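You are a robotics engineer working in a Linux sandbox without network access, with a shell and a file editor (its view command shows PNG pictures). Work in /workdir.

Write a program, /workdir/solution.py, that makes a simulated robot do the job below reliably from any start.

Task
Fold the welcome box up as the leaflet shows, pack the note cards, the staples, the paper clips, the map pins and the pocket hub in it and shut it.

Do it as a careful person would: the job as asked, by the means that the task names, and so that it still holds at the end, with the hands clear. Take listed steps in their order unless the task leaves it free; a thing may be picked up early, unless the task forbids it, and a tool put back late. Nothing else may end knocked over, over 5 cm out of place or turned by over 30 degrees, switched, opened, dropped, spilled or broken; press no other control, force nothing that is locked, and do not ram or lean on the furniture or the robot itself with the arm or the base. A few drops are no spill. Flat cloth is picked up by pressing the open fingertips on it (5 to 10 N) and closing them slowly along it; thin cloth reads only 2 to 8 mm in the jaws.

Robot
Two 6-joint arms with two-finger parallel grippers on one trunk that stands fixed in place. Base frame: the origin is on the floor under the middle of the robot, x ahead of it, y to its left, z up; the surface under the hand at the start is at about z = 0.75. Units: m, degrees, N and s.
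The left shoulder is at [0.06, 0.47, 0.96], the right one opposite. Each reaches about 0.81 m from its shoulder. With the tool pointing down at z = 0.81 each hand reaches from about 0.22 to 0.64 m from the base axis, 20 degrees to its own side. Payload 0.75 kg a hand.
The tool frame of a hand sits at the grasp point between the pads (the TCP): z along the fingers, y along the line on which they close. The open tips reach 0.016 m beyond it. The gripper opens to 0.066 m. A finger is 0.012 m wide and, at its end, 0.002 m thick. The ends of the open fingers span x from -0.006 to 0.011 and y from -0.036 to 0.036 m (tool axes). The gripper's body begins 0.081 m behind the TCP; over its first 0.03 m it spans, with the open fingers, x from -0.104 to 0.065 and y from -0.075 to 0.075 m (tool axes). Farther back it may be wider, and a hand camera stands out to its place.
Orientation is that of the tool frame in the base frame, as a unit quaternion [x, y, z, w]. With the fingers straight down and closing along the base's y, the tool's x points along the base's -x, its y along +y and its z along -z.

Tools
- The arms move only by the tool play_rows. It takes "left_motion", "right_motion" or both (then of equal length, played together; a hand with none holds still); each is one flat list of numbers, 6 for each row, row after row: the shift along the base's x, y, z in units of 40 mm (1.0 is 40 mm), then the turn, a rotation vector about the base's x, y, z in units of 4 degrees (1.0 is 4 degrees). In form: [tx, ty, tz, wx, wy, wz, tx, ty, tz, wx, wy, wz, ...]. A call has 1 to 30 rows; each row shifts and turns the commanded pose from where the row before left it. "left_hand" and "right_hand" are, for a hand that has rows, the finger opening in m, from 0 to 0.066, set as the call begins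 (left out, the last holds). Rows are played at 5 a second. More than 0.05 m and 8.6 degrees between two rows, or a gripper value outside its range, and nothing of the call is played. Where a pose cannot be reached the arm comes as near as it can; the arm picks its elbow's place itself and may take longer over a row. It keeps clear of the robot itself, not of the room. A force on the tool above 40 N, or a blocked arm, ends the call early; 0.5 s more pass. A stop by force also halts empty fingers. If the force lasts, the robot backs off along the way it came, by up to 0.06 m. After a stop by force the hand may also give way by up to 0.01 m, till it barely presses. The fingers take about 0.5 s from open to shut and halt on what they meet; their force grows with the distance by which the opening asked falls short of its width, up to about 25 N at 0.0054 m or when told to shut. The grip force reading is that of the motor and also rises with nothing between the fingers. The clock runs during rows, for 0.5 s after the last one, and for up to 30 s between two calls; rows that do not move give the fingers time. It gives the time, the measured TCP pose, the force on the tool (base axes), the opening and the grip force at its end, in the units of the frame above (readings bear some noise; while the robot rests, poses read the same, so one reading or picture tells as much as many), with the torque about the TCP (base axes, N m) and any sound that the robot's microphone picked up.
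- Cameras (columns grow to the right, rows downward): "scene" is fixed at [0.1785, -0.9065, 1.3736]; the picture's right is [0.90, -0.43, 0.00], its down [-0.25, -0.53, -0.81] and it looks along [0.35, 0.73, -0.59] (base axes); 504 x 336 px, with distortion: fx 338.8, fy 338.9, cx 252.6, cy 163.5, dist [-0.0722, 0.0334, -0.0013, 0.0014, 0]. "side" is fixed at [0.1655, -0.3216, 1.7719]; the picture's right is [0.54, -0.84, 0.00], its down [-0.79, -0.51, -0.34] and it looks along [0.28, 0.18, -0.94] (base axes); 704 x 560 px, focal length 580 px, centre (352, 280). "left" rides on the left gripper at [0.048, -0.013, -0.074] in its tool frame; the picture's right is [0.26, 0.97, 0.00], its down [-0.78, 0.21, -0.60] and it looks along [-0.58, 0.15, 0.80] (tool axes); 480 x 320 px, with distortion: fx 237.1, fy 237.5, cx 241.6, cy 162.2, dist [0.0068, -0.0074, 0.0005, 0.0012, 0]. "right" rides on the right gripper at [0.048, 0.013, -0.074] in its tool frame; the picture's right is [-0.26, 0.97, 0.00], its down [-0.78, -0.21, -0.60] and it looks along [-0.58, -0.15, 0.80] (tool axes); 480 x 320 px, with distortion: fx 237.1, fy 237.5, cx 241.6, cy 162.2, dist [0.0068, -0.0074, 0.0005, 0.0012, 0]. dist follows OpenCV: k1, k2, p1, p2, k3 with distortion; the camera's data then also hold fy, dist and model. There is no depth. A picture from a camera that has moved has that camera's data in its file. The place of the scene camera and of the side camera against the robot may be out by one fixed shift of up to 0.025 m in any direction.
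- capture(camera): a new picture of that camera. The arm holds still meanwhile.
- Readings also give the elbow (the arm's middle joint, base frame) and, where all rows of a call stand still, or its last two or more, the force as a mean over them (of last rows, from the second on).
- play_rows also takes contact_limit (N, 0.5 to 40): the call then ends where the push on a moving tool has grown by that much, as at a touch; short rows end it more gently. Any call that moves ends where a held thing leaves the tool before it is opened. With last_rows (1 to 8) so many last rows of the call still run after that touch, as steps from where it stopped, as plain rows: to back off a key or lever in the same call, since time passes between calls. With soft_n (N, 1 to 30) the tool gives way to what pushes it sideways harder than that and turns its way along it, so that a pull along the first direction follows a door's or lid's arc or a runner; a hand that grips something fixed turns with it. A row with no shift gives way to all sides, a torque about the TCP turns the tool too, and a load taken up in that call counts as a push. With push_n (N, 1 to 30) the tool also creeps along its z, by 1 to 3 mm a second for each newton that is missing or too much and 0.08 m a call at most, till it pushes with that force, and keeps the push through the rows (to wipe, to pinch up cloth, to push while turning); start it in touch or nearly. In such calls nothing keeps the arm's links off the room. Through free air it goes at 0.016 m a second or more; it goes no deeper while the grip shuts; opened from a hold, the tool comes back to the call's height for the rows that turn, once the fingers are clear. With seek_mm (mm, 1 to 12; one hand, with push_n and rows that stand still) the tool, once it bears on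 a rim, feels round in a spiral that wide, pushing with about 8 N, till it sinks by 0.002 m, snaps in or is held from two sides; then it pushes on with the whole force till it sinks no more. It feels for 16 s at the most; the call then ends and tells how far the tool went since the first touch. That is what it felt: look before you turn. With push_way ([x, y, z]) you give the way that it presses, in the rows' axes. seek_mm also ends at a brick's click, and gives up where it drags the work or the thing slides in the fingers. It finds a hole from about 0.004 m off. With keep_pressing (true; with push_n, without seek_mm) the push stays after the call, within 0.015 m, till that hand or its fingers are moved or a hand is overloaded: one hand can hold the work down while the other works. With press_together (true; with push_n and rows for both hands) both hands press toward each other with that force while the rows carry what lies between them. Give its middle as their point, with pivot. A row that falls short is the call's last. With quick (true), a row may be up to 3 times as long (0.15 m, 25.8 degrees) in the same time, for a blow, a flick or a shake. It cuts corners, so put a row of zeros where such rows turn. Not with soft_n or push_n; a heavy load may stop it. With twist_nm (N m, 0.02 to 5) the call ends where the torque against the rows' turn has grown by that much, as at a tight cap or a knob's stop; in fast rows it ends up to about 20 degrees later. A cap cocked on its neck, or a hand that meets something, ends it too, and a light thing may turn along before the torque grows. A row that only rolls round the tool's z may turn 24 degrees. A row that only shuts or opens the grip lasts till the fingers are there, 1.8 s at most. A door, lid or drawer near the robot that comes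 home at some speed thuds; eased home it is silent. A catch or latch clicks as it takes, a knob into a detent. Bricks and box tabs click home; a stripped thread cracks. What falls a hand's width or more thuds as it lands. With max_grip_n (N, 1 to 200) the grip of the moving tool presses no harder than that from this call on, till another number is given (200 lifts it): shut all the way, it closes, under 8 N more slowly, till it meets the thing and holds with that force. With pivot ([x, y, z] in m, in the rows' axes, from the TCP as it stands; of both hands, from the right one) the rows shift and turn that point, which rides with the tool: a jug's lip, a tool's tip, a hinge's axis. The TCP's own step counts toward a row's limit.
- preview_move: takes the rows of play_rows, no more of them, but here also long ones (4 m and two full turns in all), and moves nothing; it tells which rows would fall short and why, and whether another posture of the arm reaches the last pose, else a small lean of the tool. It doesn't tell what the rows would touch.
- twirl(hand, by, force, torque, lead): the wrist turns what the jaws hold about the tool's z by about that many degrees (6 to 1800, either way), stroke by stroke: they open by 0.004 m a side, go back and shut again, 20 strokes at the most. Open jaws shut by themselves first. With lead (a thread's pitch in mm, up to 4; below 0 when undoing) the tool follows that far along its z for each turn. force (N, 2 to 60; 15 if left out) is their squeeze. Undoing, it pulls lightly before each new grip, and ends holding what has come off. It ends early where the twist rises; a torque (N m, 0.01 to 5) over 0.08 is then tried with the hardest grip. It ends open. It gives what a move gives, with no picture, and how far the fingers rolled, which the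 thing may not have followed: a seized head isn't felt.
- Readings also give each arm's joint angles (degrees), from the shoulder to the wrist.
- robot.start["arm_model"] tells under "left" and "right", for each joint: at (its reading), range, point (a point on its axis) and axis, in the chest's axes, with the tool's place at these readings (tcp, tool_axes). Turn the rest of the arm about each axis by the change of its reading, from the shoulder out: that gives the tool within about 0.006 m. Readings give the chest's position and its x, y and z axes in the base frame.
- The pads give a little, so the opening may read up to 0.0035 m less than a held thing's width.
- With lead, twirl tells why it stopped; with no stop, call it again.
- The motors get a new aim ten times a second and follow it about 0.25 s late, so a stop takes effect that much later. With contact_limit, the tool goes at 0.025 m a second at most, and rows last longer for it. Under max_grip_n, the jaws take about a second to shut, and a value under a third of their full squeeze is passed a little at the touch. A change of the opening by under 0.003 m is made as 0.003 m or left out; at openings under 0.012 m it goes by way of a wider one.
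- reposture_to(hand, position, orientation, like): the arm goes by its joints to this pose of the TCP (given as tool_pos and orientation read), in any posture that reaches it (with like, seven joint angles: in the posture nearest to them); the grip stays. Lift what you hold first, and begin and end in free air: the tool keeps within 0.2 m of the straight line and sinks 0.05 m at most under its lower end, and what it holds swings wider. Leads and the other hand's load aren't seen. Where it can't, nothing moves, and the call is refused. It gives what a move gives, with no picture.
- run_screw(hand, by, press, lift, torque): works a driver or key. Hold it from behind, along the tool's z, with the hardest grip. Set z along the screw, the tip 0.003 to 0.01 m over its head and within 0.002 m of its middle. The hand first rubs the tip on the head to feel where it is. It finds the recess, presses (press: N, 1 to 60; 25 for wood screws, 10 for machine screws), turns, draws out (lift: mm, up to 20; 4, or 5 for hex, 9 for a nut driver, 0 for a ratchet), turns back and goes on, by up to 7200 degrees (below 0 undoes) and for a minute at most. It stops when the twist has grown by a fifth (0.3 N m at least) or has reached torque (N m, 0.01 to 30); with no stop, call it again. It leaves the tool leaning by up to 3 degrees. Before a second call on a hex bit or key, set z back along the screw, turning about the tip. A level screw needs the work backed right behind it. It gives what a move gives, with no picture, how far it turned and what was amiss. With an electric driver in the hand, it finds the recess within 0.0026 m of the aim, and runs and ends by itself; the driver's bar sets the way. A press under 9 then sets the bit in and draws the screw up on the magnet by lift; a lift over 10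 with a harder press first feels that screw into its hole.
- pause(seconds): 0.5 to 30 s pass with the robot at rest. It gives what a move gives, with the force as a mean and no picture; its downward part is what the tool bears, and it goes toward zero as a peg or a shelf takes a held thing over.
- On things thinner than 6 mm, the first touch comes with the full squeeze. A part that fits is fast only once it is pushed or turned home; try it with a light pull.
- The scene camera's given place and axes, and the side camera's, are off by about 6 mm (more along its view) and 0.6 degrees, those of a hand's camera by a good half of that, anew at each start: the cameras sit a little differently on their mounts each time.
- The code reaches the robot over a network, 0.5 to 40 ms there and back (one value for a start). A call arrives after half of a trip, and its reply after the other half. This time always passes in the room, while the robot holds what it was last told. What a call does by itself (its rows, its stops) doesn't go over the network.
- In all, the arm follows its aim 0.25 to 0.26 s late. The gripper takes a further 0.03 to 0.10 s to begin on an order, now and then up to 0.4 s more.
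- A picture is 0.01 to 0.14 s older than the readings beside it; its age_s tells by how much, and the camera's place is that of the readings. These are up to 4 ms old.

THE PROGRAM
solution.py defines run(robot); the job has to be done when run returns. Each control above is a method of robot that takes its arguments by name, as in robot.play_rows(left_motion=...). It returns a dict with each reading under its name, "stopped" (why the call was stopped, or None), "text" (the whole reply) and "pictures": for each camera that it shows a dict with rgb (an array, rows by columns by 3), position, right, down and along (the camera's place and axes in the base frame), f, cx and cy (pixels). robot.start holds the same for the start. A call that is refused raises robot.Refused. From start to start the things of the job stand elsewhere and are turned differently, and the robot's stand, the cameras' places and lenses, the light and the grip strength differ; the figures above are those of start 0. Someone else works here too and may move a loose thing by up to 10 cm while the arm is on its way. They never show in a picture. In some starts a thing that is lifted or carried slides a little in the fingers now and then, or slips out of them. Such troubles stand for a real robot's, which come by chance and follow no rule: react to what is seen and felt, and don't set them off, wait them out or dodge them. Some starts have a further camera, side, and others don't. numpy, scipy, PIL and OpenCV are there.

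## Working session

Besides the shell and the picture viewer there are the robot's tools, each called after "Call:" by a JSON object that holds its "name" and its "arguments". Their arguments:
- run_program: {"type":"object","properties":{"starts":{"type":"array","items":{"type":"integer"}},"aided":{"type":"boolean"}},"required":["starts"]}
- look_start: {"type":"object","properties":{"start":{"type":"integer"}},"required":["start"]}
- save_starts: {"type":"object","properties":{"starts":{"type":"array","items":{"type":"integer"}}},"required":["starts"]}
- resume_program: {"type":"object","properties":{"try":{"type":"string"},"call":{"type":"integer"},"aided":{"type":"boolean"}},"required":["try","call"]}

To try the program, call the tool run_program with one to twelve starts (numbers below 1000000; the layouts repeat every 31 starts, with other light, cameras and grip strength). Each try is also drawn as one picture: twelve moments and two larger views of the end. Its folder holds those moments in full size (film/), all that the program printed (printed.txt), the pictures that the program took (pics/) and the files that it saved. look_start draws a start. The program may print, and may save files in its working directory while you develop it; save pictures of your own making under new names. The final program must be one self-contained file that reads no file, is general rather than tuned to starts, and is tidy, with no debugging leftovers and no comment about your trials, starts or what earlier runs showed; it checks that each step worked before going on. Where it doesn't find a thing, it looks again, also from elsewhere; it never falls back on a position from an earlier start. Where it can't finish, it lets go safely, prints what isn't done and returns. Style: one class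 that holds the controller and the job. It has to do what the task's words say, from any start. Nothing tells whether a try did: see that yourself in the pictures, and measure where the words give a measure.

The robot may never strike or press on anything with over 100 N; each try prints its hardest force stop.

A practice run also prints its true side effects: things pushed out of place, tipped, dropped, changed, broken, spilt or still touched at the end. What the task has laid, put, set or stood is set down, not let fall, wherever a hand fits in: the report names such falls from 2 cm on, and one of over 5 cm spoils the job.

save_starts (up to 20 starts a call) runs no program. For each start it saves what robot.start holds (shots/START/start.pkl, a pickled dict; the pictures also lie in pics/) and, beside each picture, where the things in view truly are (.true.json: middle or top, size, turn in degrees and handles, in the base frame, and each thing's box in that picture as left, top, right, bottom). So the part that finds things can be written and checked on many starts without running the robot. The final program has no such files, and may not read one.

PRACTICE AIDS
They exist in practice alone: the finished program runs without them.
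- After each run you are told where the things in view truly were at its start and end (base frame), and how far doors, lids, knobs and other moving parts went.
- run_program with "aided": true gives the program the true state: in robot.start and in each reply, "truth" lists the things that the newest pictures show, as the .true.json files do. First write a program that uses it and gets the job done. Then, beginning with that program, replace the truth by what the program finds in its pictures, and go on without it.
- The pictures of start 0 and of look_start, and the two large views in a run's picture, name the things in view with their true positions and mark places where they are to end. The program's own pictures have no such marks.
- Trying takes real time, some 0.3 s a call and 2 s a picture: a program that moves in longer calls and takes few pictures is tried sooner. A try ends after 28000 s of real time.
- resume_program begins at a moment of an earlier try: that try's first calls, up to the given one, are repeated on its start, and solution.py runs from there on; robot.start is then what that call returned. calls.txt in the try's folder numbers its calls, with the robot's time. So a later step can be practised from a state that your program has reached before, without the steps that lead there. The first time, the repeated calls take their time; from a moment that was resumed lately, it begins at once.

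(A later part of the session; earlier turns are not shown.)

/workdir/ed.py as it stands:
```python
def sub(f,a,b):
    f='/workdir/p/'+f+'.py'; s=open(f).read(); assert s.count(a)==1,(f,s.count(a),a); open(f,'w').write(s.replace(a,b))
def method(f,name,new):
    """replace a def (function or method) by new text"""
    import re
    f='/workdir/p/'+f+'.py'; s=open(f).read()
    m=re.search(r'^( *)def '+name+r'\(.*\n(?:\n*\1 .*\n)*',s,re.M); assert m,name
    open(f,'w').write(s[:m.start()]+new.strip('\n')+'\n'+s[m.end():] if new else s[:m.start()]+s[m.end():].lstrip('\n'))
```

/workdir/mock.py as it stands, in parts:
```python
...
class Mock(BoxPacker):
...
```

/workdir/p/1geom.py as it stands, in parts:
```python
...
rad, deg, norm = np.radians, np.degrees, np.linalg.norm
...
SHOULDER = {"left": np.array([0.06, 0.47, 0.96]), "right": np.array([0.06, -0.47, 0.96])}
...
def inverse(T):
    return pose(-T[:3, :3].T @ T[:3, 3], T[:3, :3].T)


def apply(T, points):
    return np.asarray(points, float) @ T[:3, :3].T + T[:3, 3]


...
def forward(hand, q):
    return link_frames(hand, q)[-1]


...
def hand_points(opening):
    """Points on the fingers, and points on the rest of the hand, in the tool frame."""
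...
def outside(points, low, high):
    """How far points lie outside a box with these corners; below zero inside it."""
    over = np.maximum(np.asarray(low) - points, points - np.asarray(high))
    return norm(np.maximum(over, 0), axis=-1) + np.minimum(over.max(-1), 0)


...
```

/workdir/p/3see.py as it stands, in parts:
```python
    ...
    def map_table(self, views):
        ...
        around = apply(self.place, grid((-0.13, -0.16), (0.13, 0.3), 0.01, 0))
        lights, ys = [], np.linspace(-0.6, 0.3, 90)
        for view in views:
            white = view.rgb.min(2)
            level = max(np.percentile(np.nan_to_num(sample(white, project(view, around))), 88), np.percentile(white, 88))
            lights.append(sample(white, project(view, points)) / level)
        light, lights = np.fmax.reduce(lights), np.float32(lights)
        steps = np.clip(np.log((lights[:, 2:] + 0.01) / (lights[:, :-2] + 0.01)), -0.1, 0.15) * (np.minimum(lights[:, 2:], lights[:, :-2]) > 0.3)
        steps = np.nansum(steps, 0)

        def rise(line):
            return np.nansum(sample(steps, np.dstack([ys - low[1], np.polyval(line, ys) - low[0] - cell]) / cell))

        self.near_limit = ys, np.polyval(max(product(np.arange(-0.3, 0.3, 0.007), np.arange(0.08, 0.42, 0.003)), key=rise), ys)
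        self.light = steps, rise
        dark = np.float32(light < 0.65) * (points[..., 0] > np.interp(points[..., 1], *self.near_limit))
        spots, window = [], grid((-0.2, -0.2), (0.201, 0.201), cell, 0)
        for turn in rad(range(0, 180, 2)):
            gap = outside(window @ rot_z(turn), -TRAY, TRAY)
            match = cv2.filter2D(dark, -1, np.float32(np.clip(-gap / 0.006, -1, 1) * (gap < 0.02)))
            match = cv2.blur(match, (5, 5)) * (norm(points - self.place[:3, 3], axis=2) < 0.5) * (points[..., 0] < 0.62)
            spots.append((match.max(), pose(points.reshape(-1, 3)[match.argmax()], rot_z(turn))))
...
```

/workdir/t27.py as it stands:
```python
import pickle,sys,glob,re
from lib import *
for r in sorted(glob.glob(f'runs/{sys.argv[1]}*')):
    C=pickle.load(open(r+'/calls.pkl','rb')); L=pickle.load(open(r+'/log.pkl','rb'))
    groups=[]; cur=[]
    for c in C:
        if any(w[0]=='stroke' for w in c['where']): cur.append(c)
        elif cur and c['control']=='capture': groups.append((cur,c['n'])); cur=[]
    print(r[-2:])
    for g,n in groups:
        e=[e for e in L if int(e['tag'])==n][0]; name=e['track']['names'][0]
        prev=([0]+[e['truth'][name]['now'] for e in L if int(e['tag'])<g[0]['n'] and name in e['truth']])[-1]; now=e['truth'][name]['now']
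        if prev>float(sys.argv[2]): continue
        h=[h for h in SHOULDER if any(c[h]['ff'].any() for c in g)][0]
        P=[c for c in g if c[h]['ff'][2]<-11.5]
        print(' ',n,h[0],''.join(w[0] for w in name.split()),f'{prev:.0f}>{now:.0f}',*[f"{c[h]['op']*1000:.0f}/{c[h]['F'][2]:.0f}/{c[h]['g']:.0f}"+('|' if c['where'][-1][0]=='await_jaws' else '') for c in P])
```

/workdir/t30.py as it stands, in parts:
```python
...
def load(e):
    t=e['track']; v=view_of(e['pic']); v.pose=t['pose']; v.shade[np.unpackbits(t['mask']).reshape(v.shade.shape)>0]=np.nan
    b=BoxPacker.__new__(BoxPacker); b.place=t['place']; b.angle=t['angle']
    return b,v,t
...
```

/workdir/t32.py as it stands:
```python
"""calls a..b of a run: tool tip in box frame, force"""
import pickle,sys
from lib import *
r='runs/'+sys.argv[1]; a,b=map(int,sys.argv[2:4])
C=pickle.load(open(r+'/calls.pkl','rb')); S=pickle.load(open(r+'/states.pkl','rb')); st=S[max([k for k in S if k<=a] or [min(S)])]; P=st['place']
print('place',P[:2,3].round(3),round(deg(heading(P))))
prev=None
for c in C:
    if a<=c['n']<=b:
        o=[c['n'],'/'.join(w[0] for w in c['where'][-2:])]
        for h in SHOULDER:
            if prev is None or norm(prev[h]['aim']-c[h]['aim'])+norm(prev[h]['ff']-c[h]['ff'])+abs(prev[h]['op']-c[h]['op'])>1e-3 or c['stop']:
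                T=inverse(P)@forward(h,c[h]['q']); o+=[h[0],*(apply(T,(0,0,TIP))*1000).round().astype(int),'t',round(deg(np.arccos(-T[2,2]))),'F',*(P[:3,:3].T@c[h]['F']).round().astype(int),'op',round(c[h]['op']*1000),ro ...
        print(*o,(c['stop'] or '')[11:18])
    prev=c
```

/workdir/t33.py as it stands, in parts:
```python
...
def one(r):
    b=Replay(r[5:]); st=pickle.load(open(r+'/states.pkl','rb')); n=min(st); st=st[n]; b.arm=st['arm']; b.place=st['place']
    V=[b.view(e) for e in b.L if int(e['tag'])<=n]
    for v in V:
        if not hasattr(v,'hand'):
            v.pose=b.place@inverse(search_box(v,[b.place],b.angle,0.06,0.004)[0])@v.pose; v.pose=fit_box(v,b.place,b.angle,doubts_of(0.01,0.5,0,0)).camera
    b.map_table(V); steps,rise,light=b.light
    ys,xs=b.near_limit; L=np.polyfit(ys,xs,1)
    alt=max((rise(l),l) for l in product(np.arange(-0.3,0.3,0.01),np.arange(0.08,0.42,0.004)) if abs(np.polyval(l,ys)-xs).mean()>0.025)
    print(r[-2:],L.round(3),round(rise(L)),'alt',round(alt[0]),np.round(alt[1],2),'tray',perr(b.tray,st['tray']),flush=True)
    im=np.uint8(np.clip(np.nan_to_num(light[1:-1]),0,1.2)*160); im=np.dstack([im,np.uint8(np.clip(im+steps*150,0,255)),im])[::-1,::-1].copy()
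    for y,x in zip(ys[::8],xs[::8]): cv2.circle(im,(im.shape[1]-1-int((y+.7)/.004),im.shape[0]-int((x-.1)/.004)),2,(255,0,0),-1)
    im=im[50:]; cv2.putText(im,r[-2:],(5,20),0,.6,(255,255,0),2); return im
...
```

View /workdir/v/a.png

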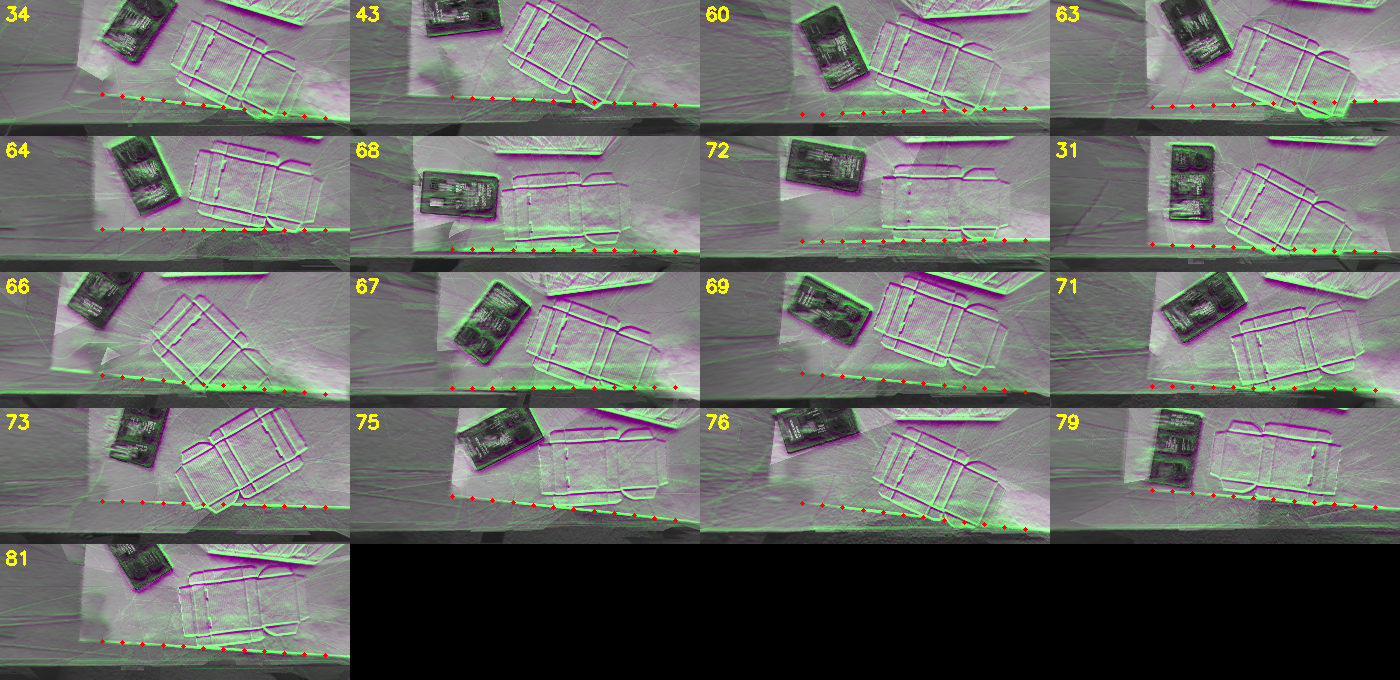

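```bash
cd /workdir && python3 - <<'EOF'
from ed import *
sub('3see','''        steps = np.nansum(steps, 0)
''','''        steps = np.nansum(steps, 0)                       # only an edge at the table's height is at one place in all views
        steps -= gaussian_filter1d(steps, 3, axis=0)
''')
sub('3see','np.arange(-0.3, 0.3, 0.007), np.arange(0.08, 0.42, 0.003)','np.arange(-0.2, 0.22, 0.005), np.arange(0.08, self.place[0, 3] - 0.05, 0.002)')
EOF
sed -i 's/product(np.arange(-0.3,0.3,0.01),np.arange(0.08,0.42,0.004))/product(np.arange(-0.2,0.22,0.01),np.arange(0.08,b.place[0,3]-.05,0.004))/; s/^    ys,xs=b.near_limit;/    pickle.dump((b.tray,b.near_limit,b.far_limit),open(f"v\/map{int(r.split("start")[1])%31}.pkl","wb")); ys,xs=b.near_limit;/' t33.py; rm v/map*.pkl;  python3 - <<'EOF'
from mock import *
for n in range(31):
    m=Mock(n); print(n,np.polyfit(*m.near_limit,1).round(3),end='; ')
EOF
echo; OMP_NUM_THREADS=1 python3 t33.py '112*' '100_start6[348]' 100_start72 '089_start[346][034]' | cut -d t -f 1,2 | tr '\n' ';'
```

```text
0 [0.035 0.204]; 1 [-0.045  0.222]; 2 [0.01  0.276]; 3 [0.105 0.238]; 4 [0.    0.184]; 5 [0.    0.196]; 6 [-0.01  0.25]; 7 [0.01  0.268]; 8 [0.055 0.252]; 9 [0.    0.188]; 10 [-0.02   0.222]; 11 [0.02 0.27]; 12 [0.045 0.246]; 13 [0.11 0.26]; 14 [0.    0.188]; 15 [-0.02   0.192]; 16 [-0.05  0.21]; 17 [0.08  0.292]; 18 [0.    0.188]; 19 [0.07  0.234]; 20 [-0.045  0.304]; 21 [0.03  0.242]; 22 [-0.045  0.322]; 23 [-0.08   0.212]; 24 [-0.01   0.184]; 25 [0.    0.244]; 26 [-0.095  0.192]; 27 [0.    0.252]; 28 [-0.02   0.214]; 29 [-0.035  0.194]; 30 [0.    0.204]; 
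63 [-0.025  0.228] 32 alt 14 [0.   0.18] ;34 [0.105 0.238] 43 alt 10 [-0.04  0.16] ;64 [0.    0.272] 58 alt 27 [0.21 0.36] ;43 [0.04  0.248] 46 alt 9 [-0.03  0.16] ;68 [0.005 0.19 ] 41 alt 37 [-0.08  0.24] ;60 [-0.025  0.198] 34 alt 18 [0.   0.27] ;72 [-0.01   0.226] 57 alt 45 [0.   0.28] ;67 [0.    0.184] 40 alt 10 [0.   0.27] ;31 [0.035 0.202] 30 alt 18 [-0.04  0.16] ;69 [0.09  0.218] 27 alt 7 [0.   0.27] ;66 [0.11  0.208] 26 alt 21 [0.   0.18] ;71 [0.1  0.19] 21 alt 18 [-0.02  0.17] ;73 [0.025 0.266] 46 alt 10 [0.01 0.16] ;79 [0.08  0.296] 52 alt 33 [0.15 0.36] ;75 [0.105 0.264] 51 alt 37 [-0.07  0.3 ] ;81 [0.06  0.238] 58 alt 35 [-0.14  0.27] ;76 [0.12  0.234] 37 alt 21 [-0.01  0.17] ;
```

```bash
cd /workdir && python3 - <<'EOF'
from ed import *
sub('3see','''        steps -= gaussian_filter1d(steps, 3, axis=0)
''','''        steps -= gaussian_filter1d(steps, 3, axis=0)
        steps *= outside(apply(inverse(self.place), points[1:-1]), (-0.15, -0.16, -1), (0.15, 0.29, 1)) > 0.005
''')
EOF
python3 t32.py 112_start81 243 253; python3 t32.py 112_start67 228 233;  python3 t32.py 112_start66 586 591; python3 t32.py 112_start69 371 374; python3 t32.py 112_start76 57 61; grep -A3 "^289 " runs/112_start75/out.txt | cut -c1-200; python3 t32.py 112_start75 287 290
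```

```text
place [ 0.405 -0.231] 163
243 stroke/press r -105 2 3 t 0 F 1 3 12 op 66 0 | 
244 stroke/press r -105 2 3 t 0 F -3 0 22 op 66 0 | 
245 stroke/await_jaws 
246 fold/stroke r -92 2 6 t 10 F -4 -3 22 op 36 0 | 
247 fold/stroke r -87 2 8 t 21 F -5 -3 21 op 28 1 | 
248 fold/stroke r -86 2 9 t 29 F -5 -2 20 op 24 0 | 
249 fold/stroke r -83 2 10 t 36 F -7 -2 24 op 19 1 | 
250 fold/stroke l 260 -606 208 t 10 F 0 0 -1 op 66 0 | r -83 3 9 t 44 F 0 1 4 op 14 2 | row 4 (
251 fold/stroke r -82 5 8 t 44 F -7 -2 21 op 11 0 | 
252 fold/stroke r -82 5 9 t 49 F -7 -2 25 op 11 0 | 
253 fold/stroke l 260 -606 208 t 10 F 0 0 0 op 66 0 | r -79 4 9 t 50 F 2 0 4 op 14 0 | ght han
place [ 0.391 -0.228] 147
228 fold/stroke r 87 0 9 t 28 F 5 3 23 op 23 1 | 
229 fold/stroke r 84 1 9 t 36 F 6 2 21 op 18 1 | 
230 fold/stroke l 230 -118 176 t 37 F 2 -1 -1 op 66 0 | r 84 1 9 t 44 F 1 1 3 op 13 1 | row 4 (
231 fold/stroke r 82 0 8 t 43 F 7 2 23 op 10 0 | 
232 fold/stroke r 80 1 7 t 49 F 8 1 21 op 10 0 | 
233 fold/stroke l 231 -117 174 t 37 F 1 -1 -1 op 66 0 | r 80 0 9 t 49 F 0 2 6 op 13 0 | ght han
place [ 0.389 -0.055] 161
586 stroke/press r -105 219 2 t 4 F 1 1 21 op 66 0 | 
587 fold/stroke r -108 219 2 t 2 F -4 -1 23 op 58 9 | 
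588 stroke/await_jaws 
589 fold/stroke r -105 220 8 t 10 F -9 -1 26 op 57 12 | 
590 fold/stroke r -102 219 13 t 21 F -7 -1 26 op 55 12 | 
591 fold/stroke l 215 -435 205 t 10 F 1 0 0 op 24 0 | r -102 220 18 t 28 F -1 1 4 op 57 0 | row 10 
place [ 0.388 -0.245] -176
371 peer/snap 
372 hold_down/travel l 74 -165 161 t 29 F 1 -10 2 op 20 0 | 
373 hold_down/travel l 64 -128 130 t 40 F 1 -4 1 op 20 0 | r 21 17 186 t 21 F 0 3 -2 op 66 0 | row 7 (
374 turn_ears/back_off l 66 -127 130 t 40 F 1 -3 5 op 32 0 | r 21 17 186 t 21 F 0 1 -4 op 66 0 | 
place [ 0.38  -0.198] 155
57 fold/stroke r -110 5 17 t 28 F -7 -2 32 op 55 10 | 
58 fold/stroke r -111 5 19 t 36 F -7 -2 17 op 49 7 | 
59 fold/stroke r -108 5 17 t 43 F -7 -2 21 op 39 0 | 
60 fold/stroke r -105 5 18 t 48 F -8 -1 26 op 38 0 | 
61 fold/stroke l 92 -483 241 t 13 F 0 0 0 op 66 0 | r -104 6 20 t 49 F 1 2 6 op 41 0 | ght han
289 NOTE right hand out of reach, approached as far as the arm can : row 3 (row 3: the arm would meet the robot's body; short by 0.003 m and 0.0 degrees)
289 TROUBLE the right arm stopped fold_ear/move/play
293 NOTE right hand out of reach, approached as far as the arm can : row 1 (row 1: the arm would meet the robot's body; short by 0.003 m and 0.0 degrees)
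297 look r  74 0.99 err -1.3 0.9 0.2 @ 0.376 -0.261 170  rbe=-28
316 look r  85 0.95 err -0.5 -0.2 -0.1 rs-3 @ 0.378 -0.259 170  rbe=90
place [ 0.382 -0.29 ] 168
287 fold_ear/travel 
288 fold_ear/travel r 123 109 64 t 1 F 0 -1 2 op 22 0 | 
289 turn_ears/fold_ear r 123 110 32 t 1 F -1 -2 7 op 22 0 | 
290 turn_ears/back_off l 80 -166 8 t 38 F -3 5 10 op 32 0 | r 123 110 31 t 1 F 0 -2 6 op 22 0 | 
```

```bash
cd /workdir && grep -n "self.room(" p/*.py | cut -c1-160; python3 - <<'EOF'
from lib import *
def near(h,q,op):
    P=apply(forward(h,q),np.vstack(hand_points(round(op,3)))); d=norm((P-SHOULDER[h])[:,:2],axis=1); i=d.argmin(); return round(d[i],3),(P[i]-SHOULDER[h]*(1,1,0)).round(3)
C=pickle.load(open('runs/112_start75/calls.pkl','rb')); c=C[288]['right']; print(deg(c['aim']).round(),near('right',c['aim'],c['op']))
P=apply(forward('right',c['aim']),np.vstack(hand_points(.022))); print(P[P[:,0]<.2].round(3).tolist())
R=[]
for r in glob.glob('runs/112*'):
    for c in pickle.load(open(r+'/calls.pkl','rb'))[::2]:
        for h in SHOULDER: R.append((*near(h,c[h]['aim'],c[h]['op']),r[-2:],c['n'],c['where'][-1][0]))
for x in sorted(R,key=lambda x:x[0])[:60:5]: print(x)
EOF
grep -n "right lid wing hold" -B4 runs/112_start31/out.txt | sed -n '24,42p' | cut -c1-120
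```

```text
p/2arm.py:198:        least = min(0, self.room(hand, up[-1:], opening), self.room(hand, down[-1:], opening))
p/2arm.py:199:        return (up, over, down[::-1]) if self.room(hand, over, opening) >= least - 1e-4 else None
p/2arm.py:251:                way.score += tightness(self.room(way.hand, way.path, opening, (), touch, angles)) if way.score > bar else 0
p/3see.py:27:            if easy and self.room(hand, [q], WIDE, ()) > 0.025:
[ 28.   1. 150.   2.  29. 164.] (np.float64(0.08), array([0.074, 0.032, 0.917]))
[[0.197, -0.361, 0.85], [0.196, -0.359, 0.87], [0.176, -0.335, 0.871], [0.177, -0.335, 0.906], [0.192, -0.353, 0.871], [0.193, -0.353, 0.906], [0.174, -0.401, 0.896], [0.155, -0.417, 0.886], [0.14, -0.431, 0.882], [0.134, -0.438, 0.917], [0.157, -0.418, 0.946], [0.183, -0.394, 0.966], [0.189, -0.454, 0.885], [0.174, -0.468, 0.881], [0.167, -0.475, 0.916], [0.19, -0.455, 0.945]]
(np.float64(0.08), array([0.074, 0.032, 0.952]), '75', 287, 'travel')
(np.float64(0.081), array([0.075, 0.032, 1.01 ]), '75', 295, 'let_go')
(np.float64(0.095), array([0.087, 0.038, 0.916]), '75', 305, 'fold_ear')
(np.float64(0.117), array([ 0.116, -0.013,  1.098]), '75', 301, 'press')
(np.float64(0.128), array([0.122, 0.038, 1.228]), '73', 37, 'snap')
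(np.float64(0.144), array([0.14 , 0.033, 1.1  ]), '67', 37, 'snap')
(np.float64(0.16), array([ 0.145, -0.068,  1.103]), '71', 41, 'snap')
(np.float64(0.173), array([0.081, 0.153, 1.082]), '71', 1091, 'snap')
(np.float64(0.174), array([0.093, 0.148, 1.032]), '71', 239, 'snap')
(np.float64(0.177), array([0.157, 0.082, 0.913]), '69', 349, 'fold_ear')
(np.float64(0.179), array([0.073, 0.164, 1.086]), '75', 597, 'travel')
(np.float64(0.18), array([ 0.162, -0.078,  1.103]), '75', 43, 'snap')
108:right lid wing hold 159 set 92.0 score -3
```

```bash
cd /workdir && sed -n '80,108p' runs/112_start31/out.txt | grep -v "^[0-9]* face"| cut -c1-110; python3 t32.py 112_start31 790 812
```

```text
left lid wing hold 159 set 38.4 score -4
613 look r  45 0.72 err -0.7 -0.3 -0.1 ls-3 @ 0.415 -0.097 153  llw=68
left lid wing hold 159 set 68.6 score -4
634 look r  50 0.82 err -0.2 -0.2 0.3 ls-3 @ 0.413 -0.096 152  llw=97
left lid wing hold 159 set 97.1 score -4
shift to [ 0.41  -0.126] 177
643 look r  50 0.77 err -0.7 0.6 -0.0 rfe-5 ls-3 lfe-3 @ 0.414 -0.121 175 
662 look l  73 0.78 err 1.9 -0.4 -0.3 rfe-5 ls-3 lfe-3 @ 0.413 -0.121 175 
right lid wing hold 159 set 4.1 score -3
681 look l  76 0.76 err 0.5 -0.2 -0.2 rfe-5 ls-3 lfe-3 @ 0.416 -0.12 175 
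right lid wing hold 159 set 3.5 score -3
700 look l  78 0.78 err 1.8 -0.1 -0.4 rfe-5 ls-3 lfe-3 @ 0.419 -0.12 175 
right lid wing hold 159 set 4.7 score -3
725 look l  75 0.78 err 1.3 -0.0 -0.4 rfe-5 lfe-3 @ 0.424 -0.117 175 
right lid wing hold 159 set 23.0 score -3
748 look r  63 0.84 err 0.7 -0.1 -0.2 rfe-5 lfe-3 @ 0.426 -0.117 176  rlw=51
right lid wing hold 159 set 50.5 score -3
773 look r  63 0.80 err 0.4 -0.2 -0.3 rfe-5 lfe-3 @ 0.428 -0.117 176  rlw=75
right lid wing hold 159 set 74.9 score -3
794 look r  65 0.83 err 0.5 -0.2 -0.3 rfe-5 rlw+3 lfe-3 @ 0.432 -0.117 176  rlw=33
right lid wing hold 159 set 35.2 score -3
818 look r  66 0.87 err 0.9 -0.0 -0.1 rfe-5 lfe-3 @ 0.438 -0.116 176  rlw=52
right lid wing hold 159 set 52.5 score -3
839 look r  64 0.80 err 0.5 -0.4 -0.3 rfe-5 lfe-3 @ 0.444 -0.116 176  rlw=93
right lid wing hold 159 set 92.0 score -3
place [ 0.425 -0.116] 176
790 fold/stroke r 68 218 13 t 21 F -4 -1 3 op 49 0 | 
791 fold/stroke r 81 220 4 t 0 F -2 0 3 op 66 0 | 
792 stroke/let_go r 81 219 59 t 0 F 0 0 -2 op 66 0 | 
793 peer/travel r 111 141 199 t 22 F 0 0 -1 op 66 0 | 
794 peer/snap 
795 stroke/travel r 105 219 37 t 0 F -1 0 1 op 61 0 | 
796 fold/stroke r 105 219 8 t 0 F 0 0 2 op 61 0 | 
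797 fold/stroke r 106 220 4 t 0 F 1 1 8 op 60 0 | 
798 stroke/press r 105 219 3 t 0 F 2 2 16 op 60 0 | 
799 stroke/press r 105 219 3 t 0 F 1 1 23 op 60 0 | 
800 fold/stroke r 97 219 3 t 0 F -3 2 19 op 44 4 | 
801 stroke/await_jaws r 96 219 3 t 0 F -5 -1 16 op 37 3 | 
802 stroke/await_jaws r 95 219 3 t 1 F -6 -1 14 op 32 4 | 
803 stroke/await_jaws 
804 fold/stroke r 93 220 6 t 11 F 7 2 26 op 29 0 | 
805 fold/stroke r 92 219 9 t 22 F 8 1 21 op 28 0 | 
806 fold/stroke r 91 219 10 t 30 F 11 2 22 op 27 0 | 
807 fold/stroke r 88 219 12 t 37 F 11 1 22 op 27 0 | 
808 fold/stroke r 86 219 13 t 44 F 11 2 24 op 26 0 | 
809 fold/stroke r 84 219 14 t 49 F 11 1 20 op 27 0 | 
810 fold/stroke 
811 fold/stroke r 84 219 15 t 50 F 6 0 9 op 29 0 | 
812 fold/stroke r 86 219 18 t 50 F -1 -1 12 op 36 0 | 
```

```bash
cd /workdir && python3 t32.py 112_start31 773 789 | cut -c1-90; python3 t27.py 112 8 | grep -E "lw|lf|^[0-9]" | cut -c1-150 | sed 's/ 6[56]\/[0-9]*\/0//g' | head -48; sed -n 76,86p p/1geom.py
```

```text
place [ 0.425 -0.116] 176
773 peer/snap 
774 stroke/travel r 87 222 52 t 0 F 0 -1 0 op 66 0 | 
775 fold/stroke r 83 219 8 t 0 F -1 0 1 op 66 0 | 
776 fold/stroke r 83 220 4 t 0 F 0 0 1 op 66 0 | 
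777 stroke/press r 83 220 3 t 0 F 1 1 5 op 66 0 | 
778 stroke/press r 83 220 3 t 0 F 0 0 17 op 66 0 | 
779 stroke/await_jaws 
780 fold/stroke r 76 220 7 t 9 F 8 3 24 op 44 4 | 
781 fold/stroke r 72 220 9 t 18 F 8 2 21 op 37 0 | 
782 fold/stroke r 69 220 10 t 24 F 9 2 21 op 32 0 | 
783 fold/stroke r 66 220 10 t 31 F 10 1 21 op 25 0 | 
784 fold/stroke r 60 220 9 t 36 F 10 1 20 op 18 0 | 
785 fold/stroke r 57 220 8 t 41 F 9 1 23 op 13 0 | 
786 fold/stroke 
787 fold/stroke r 58 219 9 t 41 F 4 0 10 op 15 0 | 
788 fold/stroke r 59 219 12 t 41 F 1 -1 8 op 23 0 | 
789 fold/stroke r 62 219 13 t 31 F -1 -2 3 op 33 0 | 
31
  553 r llw 0>9 58/24/8 58/23/8| 57/22/10 38/28/0 39/17/0
  660 r rlw 0>0 55/23/8 55/22/8| 38/19/0 39/5/0
  679 r rlw 0>0 54/26/8 54/21/8| 38/18/0 39/4/0
  698 r rlw 0>1 54/23/8 54/24/8| 37/23/0 39/3/1
  723 r rlw 1>22 59/25/8 59/23/8| 58/29/11 55/24/10 54/27/10 41/10/0 35/21/0 34/30/0 35/26/0
  856 r lf 0>0 55/25/8 55/23/8| 36/24/0 37/13/0
  883 r lf 0>22 57/20/8 57/22/8| 56/22/10 54/28/11 52/27/10 43/21/8 39/25/7 37/6/0 34/26/0 34/28/0
66
  596 r llw 0>17 58/23/9 58/27/9| 57/26/12 55/26/12 57/4/0
  701 r rlw 0>8 54/22/9 54/20/8| 53/28/12 37/19/0
  725 r rlw 8>42 56/26/9 56/25/9| 55/25/9 53/26/9 51/24/9 49/26/9 46/25/7 44/25/9 44/24/8
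  788 r lf 0>1 54/23/9 54/25/8| 37/25/0 36/29/0 38/14/0
  814 r lf 1>30 58/20/9 58/22/8| 57/24/12 55/27/13 53/27/12 50/20/7 47/27/9 43/19/6 36/16/0
67
  536 r llw 0>35 55/25/9 55/27/10| 54/26/13 52/33/10 48/23/11 46/24/8 43/28/9 43/25/9 43/23/9
  635 r rlw 0>22 55/30/9 55/31/10| 54/32/12 52/28/11 50/31/11 39/11/0 34/30/0 35/27/0 35/26/0
  724 r lf 0>0 52/25/10 52/25/10| 39/22/0 37/30/0 37/28/0
  750 r lf 0>16 64/22/0 54/25/9 54/25/10| 53/30/10 52/26/11 50/28/10 37/18/0 34/29/0 34/23/0 34/25/0
69
  610 r llw 0>12 58/19/9 58/20/9| 57/22/10 55/26/10 40/31/0 41/19/0 40/25/0 40/21/0 40/20/0
  729 r rlw 0>0 56/25/8 56/25/8| 39/20/0 36/31/0 37/18/0
  755 r rlw 0>40 58/24/10 58/24/9| 56/28/10 55/30/10 53/27/9 50/24/8 47/26/8 45/23/9 45/24/9
  825 r lf 0>7 55/26/9 55/26/9| 54/29/9 39/24/0 37/32/0 38/23/0 38/25/0 37/25/0 37/24/0
  854 r lf 7>29 55/21/9 55/21/9| 54/23/8 52/23/10 50/22/8 46/22/7 43/24/8 37/16/4 38/18/6
71
  632 r llw 0>7 57/24/9 57/25/9| 56/22/9 40/30/0 39/31/0 40/28/0 40/23/0 39/24/0 39/25/0
  657 r llw 7>45 58/24/10 58/24/9| 56/27/10 54/36/9 50/21/10 48/24/8 45/27/10 43/26/8 43/26/7
  737 r rlw 0>4 56/21/10 56/21/9| 55/28/10 38/13/0
  762 r rlw 4>32 54/24/9 54/18/9| 52/28/10 51/26/10 49/24/10 41/15/6 40/30/7 40/16/6 40/17/6
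  830 r lf 0>34 58/21/8 58/22/8| 57/29/10 55/28/9 53/24/10 49/24/8 45/22/8 41/25/8 41/24/8
73
75
  497 r llw 0>15 58/28/8 58/28/8| 57/25/11 55/30/10 37/27/0
  598 r rlw 0>0 54/25/8 54/23/8| 38/19/0 39/7/0
  623 r rlw 0>25 60/23/8 60/20/9| 59/24/11 57/28/11 54/25/10 40/9/0 34/26/0 34/23/0 34/24/0
  691 r lf 0>29 56/22/9 56/23/8| 55/30/11 54/26/11 52/28/10 47/21/8 44/24/8 39/18/6 39/18/5
76
  565 r llw 0>7 59/20/8 59/23/8| 58/24/10 38/24/0 39/13/0
  593 r llw 7>44 60/21/8 59/25/8| 58/24/9 55/24/10 52/29/10 47/22/8 44/26/9 43/26/8 43/26/8
  682 r rlw 0>7 57/24/9 57/23/9| 56/28/10 41/21/0 39/31/0 40/22/0 39/22/0 39/23/0 39/24/0
  706 r rlw 7>43 58/25/9 58/24/8| 56/24/9 55/26/8 52/24/8 50/27/9 47/24/8 45/24/7 44/26/9
  770 r lf 0>0 57/24/9 57/24/9| 37/20/0 36/28/0 37/14/0
  790 r lf 0>7 57/21/9 57/22/9| 56/27/10 36/21/0
  816 r lf 7>38 56/20/10 56/20/9| 54/27/9 52/25/10 51/26/10 46/21/7 43/23/9 41/22/8 41/22/8
79
81
  557 r llw 0>23 59/20/8 59/22/8| 58/23/10 56/28/10 54/29/9 44/12/4 38/24/0 38/25/0 38/26/0
    }
    paired = {
        "side": ("floor", (0.1015, 0), (1, 0),
                 [(0.1015, -0.0782), (0.149, -0.0782), (0.149, 0.0782), (0.1015, 0.0782)]),
        "front ear": ("side", (0.126, -0.0782), (0, -1),
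                      [(0.1045, -0.1395), (0.1374, -0.1395), (0.1475, -0.1187), (0.1475, -0.0782),
                       (0.1045, -0.0782)]),
        "back ear": ("side", (0.126, 0.0782), (0, 1),
                     [(0.1045, 0.0782), (0.1475, 0.0782), (0.1475, 0.113), (0.137, 0.132), (0.1045, 0.132)]),
        "lid wing": ("lid", (0.0968, 0.219), (1, 0),
                     [(0.0968, 0.135), (0.1087, 0.139), (0.121, 0.1494), (0.131, 0.1643), (0.137, 0.1785),
```

```bash
cd /workdir && cat p/6lid.py
```

```text
    # ------------------------------------------------------------------ the lid

    def lid_point(self, wall, lid, along, off=0.0):
        """A point off the outside of the lid, against the back wall's crease."""
        return rot_y(-rad(wall)) @ ((0.0475, 0, 0) + rot_y(-rad(lid)) @ (along, 0, -BOARD / 2 - off))

    def lift_way(self):
        hinge, ways = self.crease("back wall"), []
        for wing in ("left lid wing", "right lid wing"):
            frame = pose((0.015, 0, 0)) @ inverse(hinge) @ self.crease(wing, 0, True)
            ways += [Rec(hand=hand, cost=0, grip=frame @ pose((0.022, 0, 0), axes((-1, 0, 0), (0, 0, side)))) for hand, side in product(SHOULDER, (1, -1))]
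        return self.best(ways, lambda way, a: tip_at(hinge, rot_y(-a) @ way.grip[:3, 3], rot_y(-a / 2) @ way.grip[:3, :3]),
                         np.linspace([0], rad(42), 8), 0.02, self.holds_at(FLOOR_HOLDS))

    def lift_lid(self):
        """Lifts the lid by a wing, so that it stays clear of the table."""
        way = self.arrange(self.lift_way)
        hand = way.hand
        self.hold_down(way.hold, 16)
        self.travel(hand, way.poses[0] @ pose((0, 0, -0.035)), opening=0.026, max_grip_n=200)
        self.move(hand, way.poses[0], speed=0.06)
        self.stay(hand, opening=0)
        self.move(hand, *way.poses[1:], speed=0.07)
        self.wait(5)
        self.move(hand, *way.poses[:3:-1])
        self.stay(hand, opening=0.025)
        self.move(hand, way.poses[4] @ pose((0, 0, -0.05)))
        self.let_go(way.hold.hand)
        self.angle["back wall"] = 13.0
        self.look(hand, "back wall", "lid")
        if self.angle["back wall"] + self.angle["lid"] < 6:
            raise Trouble("the lid sank back onto the table")

    def raise_back(self):
        """One finger goes under the lid and raises it, with the back wall, till that stands against the ears."""
        def step(wall, lid, along=0.133, off=0.0):
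            x, _, z = self.lid_point(wall, lid, along, off)
            return x, z, 52, WIDE

        wall, lid = self.angle["back wall"], self.angle["lid"]
        steps = [step(wall, lid, 0.2, 0.005), step(wall, lid, 0.17, 0.015), step(wall, lid, off=0.015)]
        steps += [step(a, lid + b) for a, b in zip(np.linspace(wall, 82, 7), np.linspace(6, 14, 7))]
        way = self.arrange(lambda: self.straddle_way("back wall", steps, (0, 35, -35), {"back wall": 87, "lid": lid + 16}))
        self.hold_down(way.hold, 16)
        self.travel(way.hand, self.straddle(way, *steps[0]), 0.9, opening=WIDE, max_grip_n=200)
        self.move(way.hand, *[self.straddle(way, *s) for s in steps[1:]], speed=0.06)
        self.wait(6)
        self.note(way.hand, "raised")
        back = [step(a, lid + 4, off=0.005) for a in (80, 68, 55)] + [step(50, lid, 0.2, 0.03)]
        self.move(way.hand, *[self.straddle(way, *s) for s in back])
        self.angle["back wall"] = 42.0
        self.let_go(way.hold.hand)
        self.look(way.hand, "back wall", "lid")
        if self.angle["back wall"] < 25:
            raise Trouble("the back wall didn't stay up")

    def on_lid(self, way, wall, lid, along, tilt, off=0.0):
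        """The fingertips on the outside of the lid, this far from its crease."""
        point = self.lid_point(wall, lid, along, off + 0.0055 * abs(np.sin(rad(wall + lid + tilt))))
        return tip_at(way.frame, point, rot_y(rad(tilt)) @ rot_x(rad(way.lean)) @ axes((0, 0, -1), (0, way.side, 0)), (0.0025, 0, TIP))

    def sweep_steps(self):
        wall, lid = self.angle["back wall"], self.angle["lid"]
        tilt = np.interp(wall + lid, (60, 150), (70, 33))
        return ([(wall, lid, 0.185 if wall < 55 else 0.13, tilt, 0.03), (wall, lid, 0.13, tilt, 0.012)]
                + [step for step in SWEEP if step[0] + step[1] > wall + lid + 5])

    def backstops(self, name):
        """The ways in which a hand could set its fingertips against the outside of a wall."""
        return [Rec(hand=hand, cost=0.1 * abs(lean), push=-self.crease(name)[:3, 0],
                    down=tip_at(self.crease(name), (0.0053, 0, 0.035), rot_y(rad(45)) @ rot_x(rad(lean)) @ axes((0, 0, -1), (0, side, 0)), (0.0025, 0, TIP)))
                for hand, lean, side in product(SHOULDER, (0, 15, -15, 28, -28), (1, -1))]

    def on_flap(self, way, lid, flap, tilt, off=0.0):
        """The outer fingertip on the outside of the flap, the other one over the lid."""
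        x, _, z = self.lid_point(90, lid, 0.1532, -BOARD / 2) + rot_y(-rad(90 + lid + flap)) @ (0.024, 0, -BOARD / 2 - off)
        return self.straddle(way, -0.1632 - x, z, tilt, 0.04)

    def tuck_steps(self):
        flap = self.angle["lid flap"]
        return ([(46, flap, 14, 0.004), (56, flap, 12, 0.001)] + [(68, a, 9 + 0.07 * (a - 60)) for a in np.linspace(flap, 108, 4)]
                + [(69, 108, 13), (70, 108, 14), (74, 108, 17), (79, 106, 22)])

    def shut_way(self):
        sweeps = [Rec(hand=hand, side=side, lean=lean, frame=self.crease("back wall"), cost=0.1 * abs(lean))
                  for hand, side, lean in product(SHOULDER, (1, -1), (0, 15, -15))]
        way = self.best(sweeps, self.on_lid, self.sweep_steps(), 0.02, self.backstops("front wall"), {"back wall": 90, "lid": 55})
        if way:
            tucks = [Rec(hand=way.hold.hand, side=side, lean=lean, stays=1, frame=self.crease("front wall"), cost=0.2 * abs(lean))
                     for side, lean in product((1, -1), (0, 15, -15))]
            way.tuck = self.best(tucks, self.on_flap, self.tuck_steps(), 0.04, self.backstops("back wall"), {"back wall": np.nan})
            if way.tuck:
                way.score = min(way.score, way.tuck.score)
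                return way

    def sweep_lid(self, way):
        """One hand pushes the lid over while the other keeps the box from sliding away."""
        stop, steps = way.hold, self.sweep_steps()
        self.travel(stop.hand, pose(-0.02 * stop.push) @ stop.down, opening=0.02, max_grip_n=200)
        self.move(stop.hand, stop.down, speed=0.03, force=0.5 * stop.push)
        self.travel(way.hand, way.poses[0], 0.95, opening=0.02, max_grip_n=200)
        for T, (wall, lid, along, *_) in zip(way.poses[1:], steps[1:]):
            self.move(way.hand, T, speed=0.05, force=way.frame[:3, :3] @ rot_y(-rad(wall + lid)) @ (0, 0, min(0.25, 0.02 * (lid - steps[0][1])) / along))
        self.stay(way.hand, 2, force=(0, 0, -4.1))
        self.note(way.hand, "swept")

    def tuck_flap(self, way):
        """One hand takes the lid over, bends its flap in against the other hand behind the box, and lowers it."""
        hand, stop = way.hand, way.hold
        self.move(hand, pose(0.07 * stop.push + (0, 0, 0.02)) @ self.aim(hand), pose(0.11 * stop.push) @ way.poses[0], way.poses[0],
                  opening=0.04, force=(0, 0, 0))
        self.true_up(hand)
        self.move(hand, *way.poses[1:3], speed=0.04)
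        self.move(stop.hand, *[pose((0, 0, z) - 0.012 * stop.push) @ stop.down for z in (0.045, 0)], speed=0.06, force=(0, 0, 0))
        self.true_up(stop.hand)
        self.move(stop.hand, stop.down, speed=0.03)
        squeeze = 0
        for T, bend in zip(way.poses[3:], np.diff([step[1] for step in self.tuck_steps()[2:]])):
            short = (self.tool(hand) - self.aim(hand) - self.tool(stop.hand) + self.aim(stop.hand))[:3, 3] @ stop.push
            squeeze = np.clip(squeeze + 0.07 * bend + 120 * short, 0.1, 10)
            self.stay(stop.hand, 2, force=squeeze * stop.push)
            self.move(hand, T, speed=0.02, force=(0, 0, -1) - squeeze * stop.push)
            self.note(stop.hand, f"short {short * 1000:.1f} f {squeeze:.1f}")
        self.stay(stop.hand, force=(0, 0, 0))
        self.move(hand, self.on_flap(way, 79, 92, 18, 0.002), self.on_flap(way, 82, 90, 10, 0.004), speed=0.02, force=(0, 0, -2))
        self.note(stop.hand, "in")
        self.move(hand, self.straddle(way, -0.003, 0.05, 1, 0.04), speed=0.02, spin=10, force=(0, 0, -7))
        self.wait(6)
        self.note(stop.hand, "down")
        self.let_go(hand)
        self.move(stop.hand, pose((0, 0, 0.01) - 0.03 * stop.push) @ stop.down)
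        self.note(stop.hand, "off")

    def measure_lid(self):
        """The angle of the lid at which its print, seen by both hands, lies in one place."""
        def likeness(angle):
            points = apply(panel_frames(self.place, self.angle | {"lid": angle})["lid"], grid((-0.085, 0.145), (0.085, 0.27), 0.002, 0))
            prints = np.array([sample(cv2.blur(view.rgb[..., 0], (5, 5)) + view.hidden, project(view, points)).ravel() for view in views])
            both = np.isfinite(prints).all(0)
            return np.corrcoef(prints[:, both])[0, 1] if both.mean() > 0.25 else 0

        views = [self.peer(hand, apply(self.place, (0, 0, 0.05)), 0.3, SHOULDER[hand]) for hand in SHOULDER]
        angle = max(range(40, 104), key=likeness)
        self.p("lid", angle, round(likeness(angle), 2), norm(views[0].pose[:3, 3] - views[1].pose[:3, 3]).round(2))
        return angle if likeness(angle) > 0.6 else 40

    def shut(self):
        way = self.arrange(self.shut_way)
        self.p("shut", way.hand, round(way.score))
        self.sweep_lid(way)
        self.angle.update({"back wall": 50.0, "lid": 40.0})
        self.tuck_flap(way.tuck)
        self.angle.update({"back wall": 88.0, "lid": 91.0})
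        if self.measure_lid() < 84:
            self.angle.update({"back wall": 55.0, "lid": 50.0})
            raise Trouble("the lid sprang open again")
```

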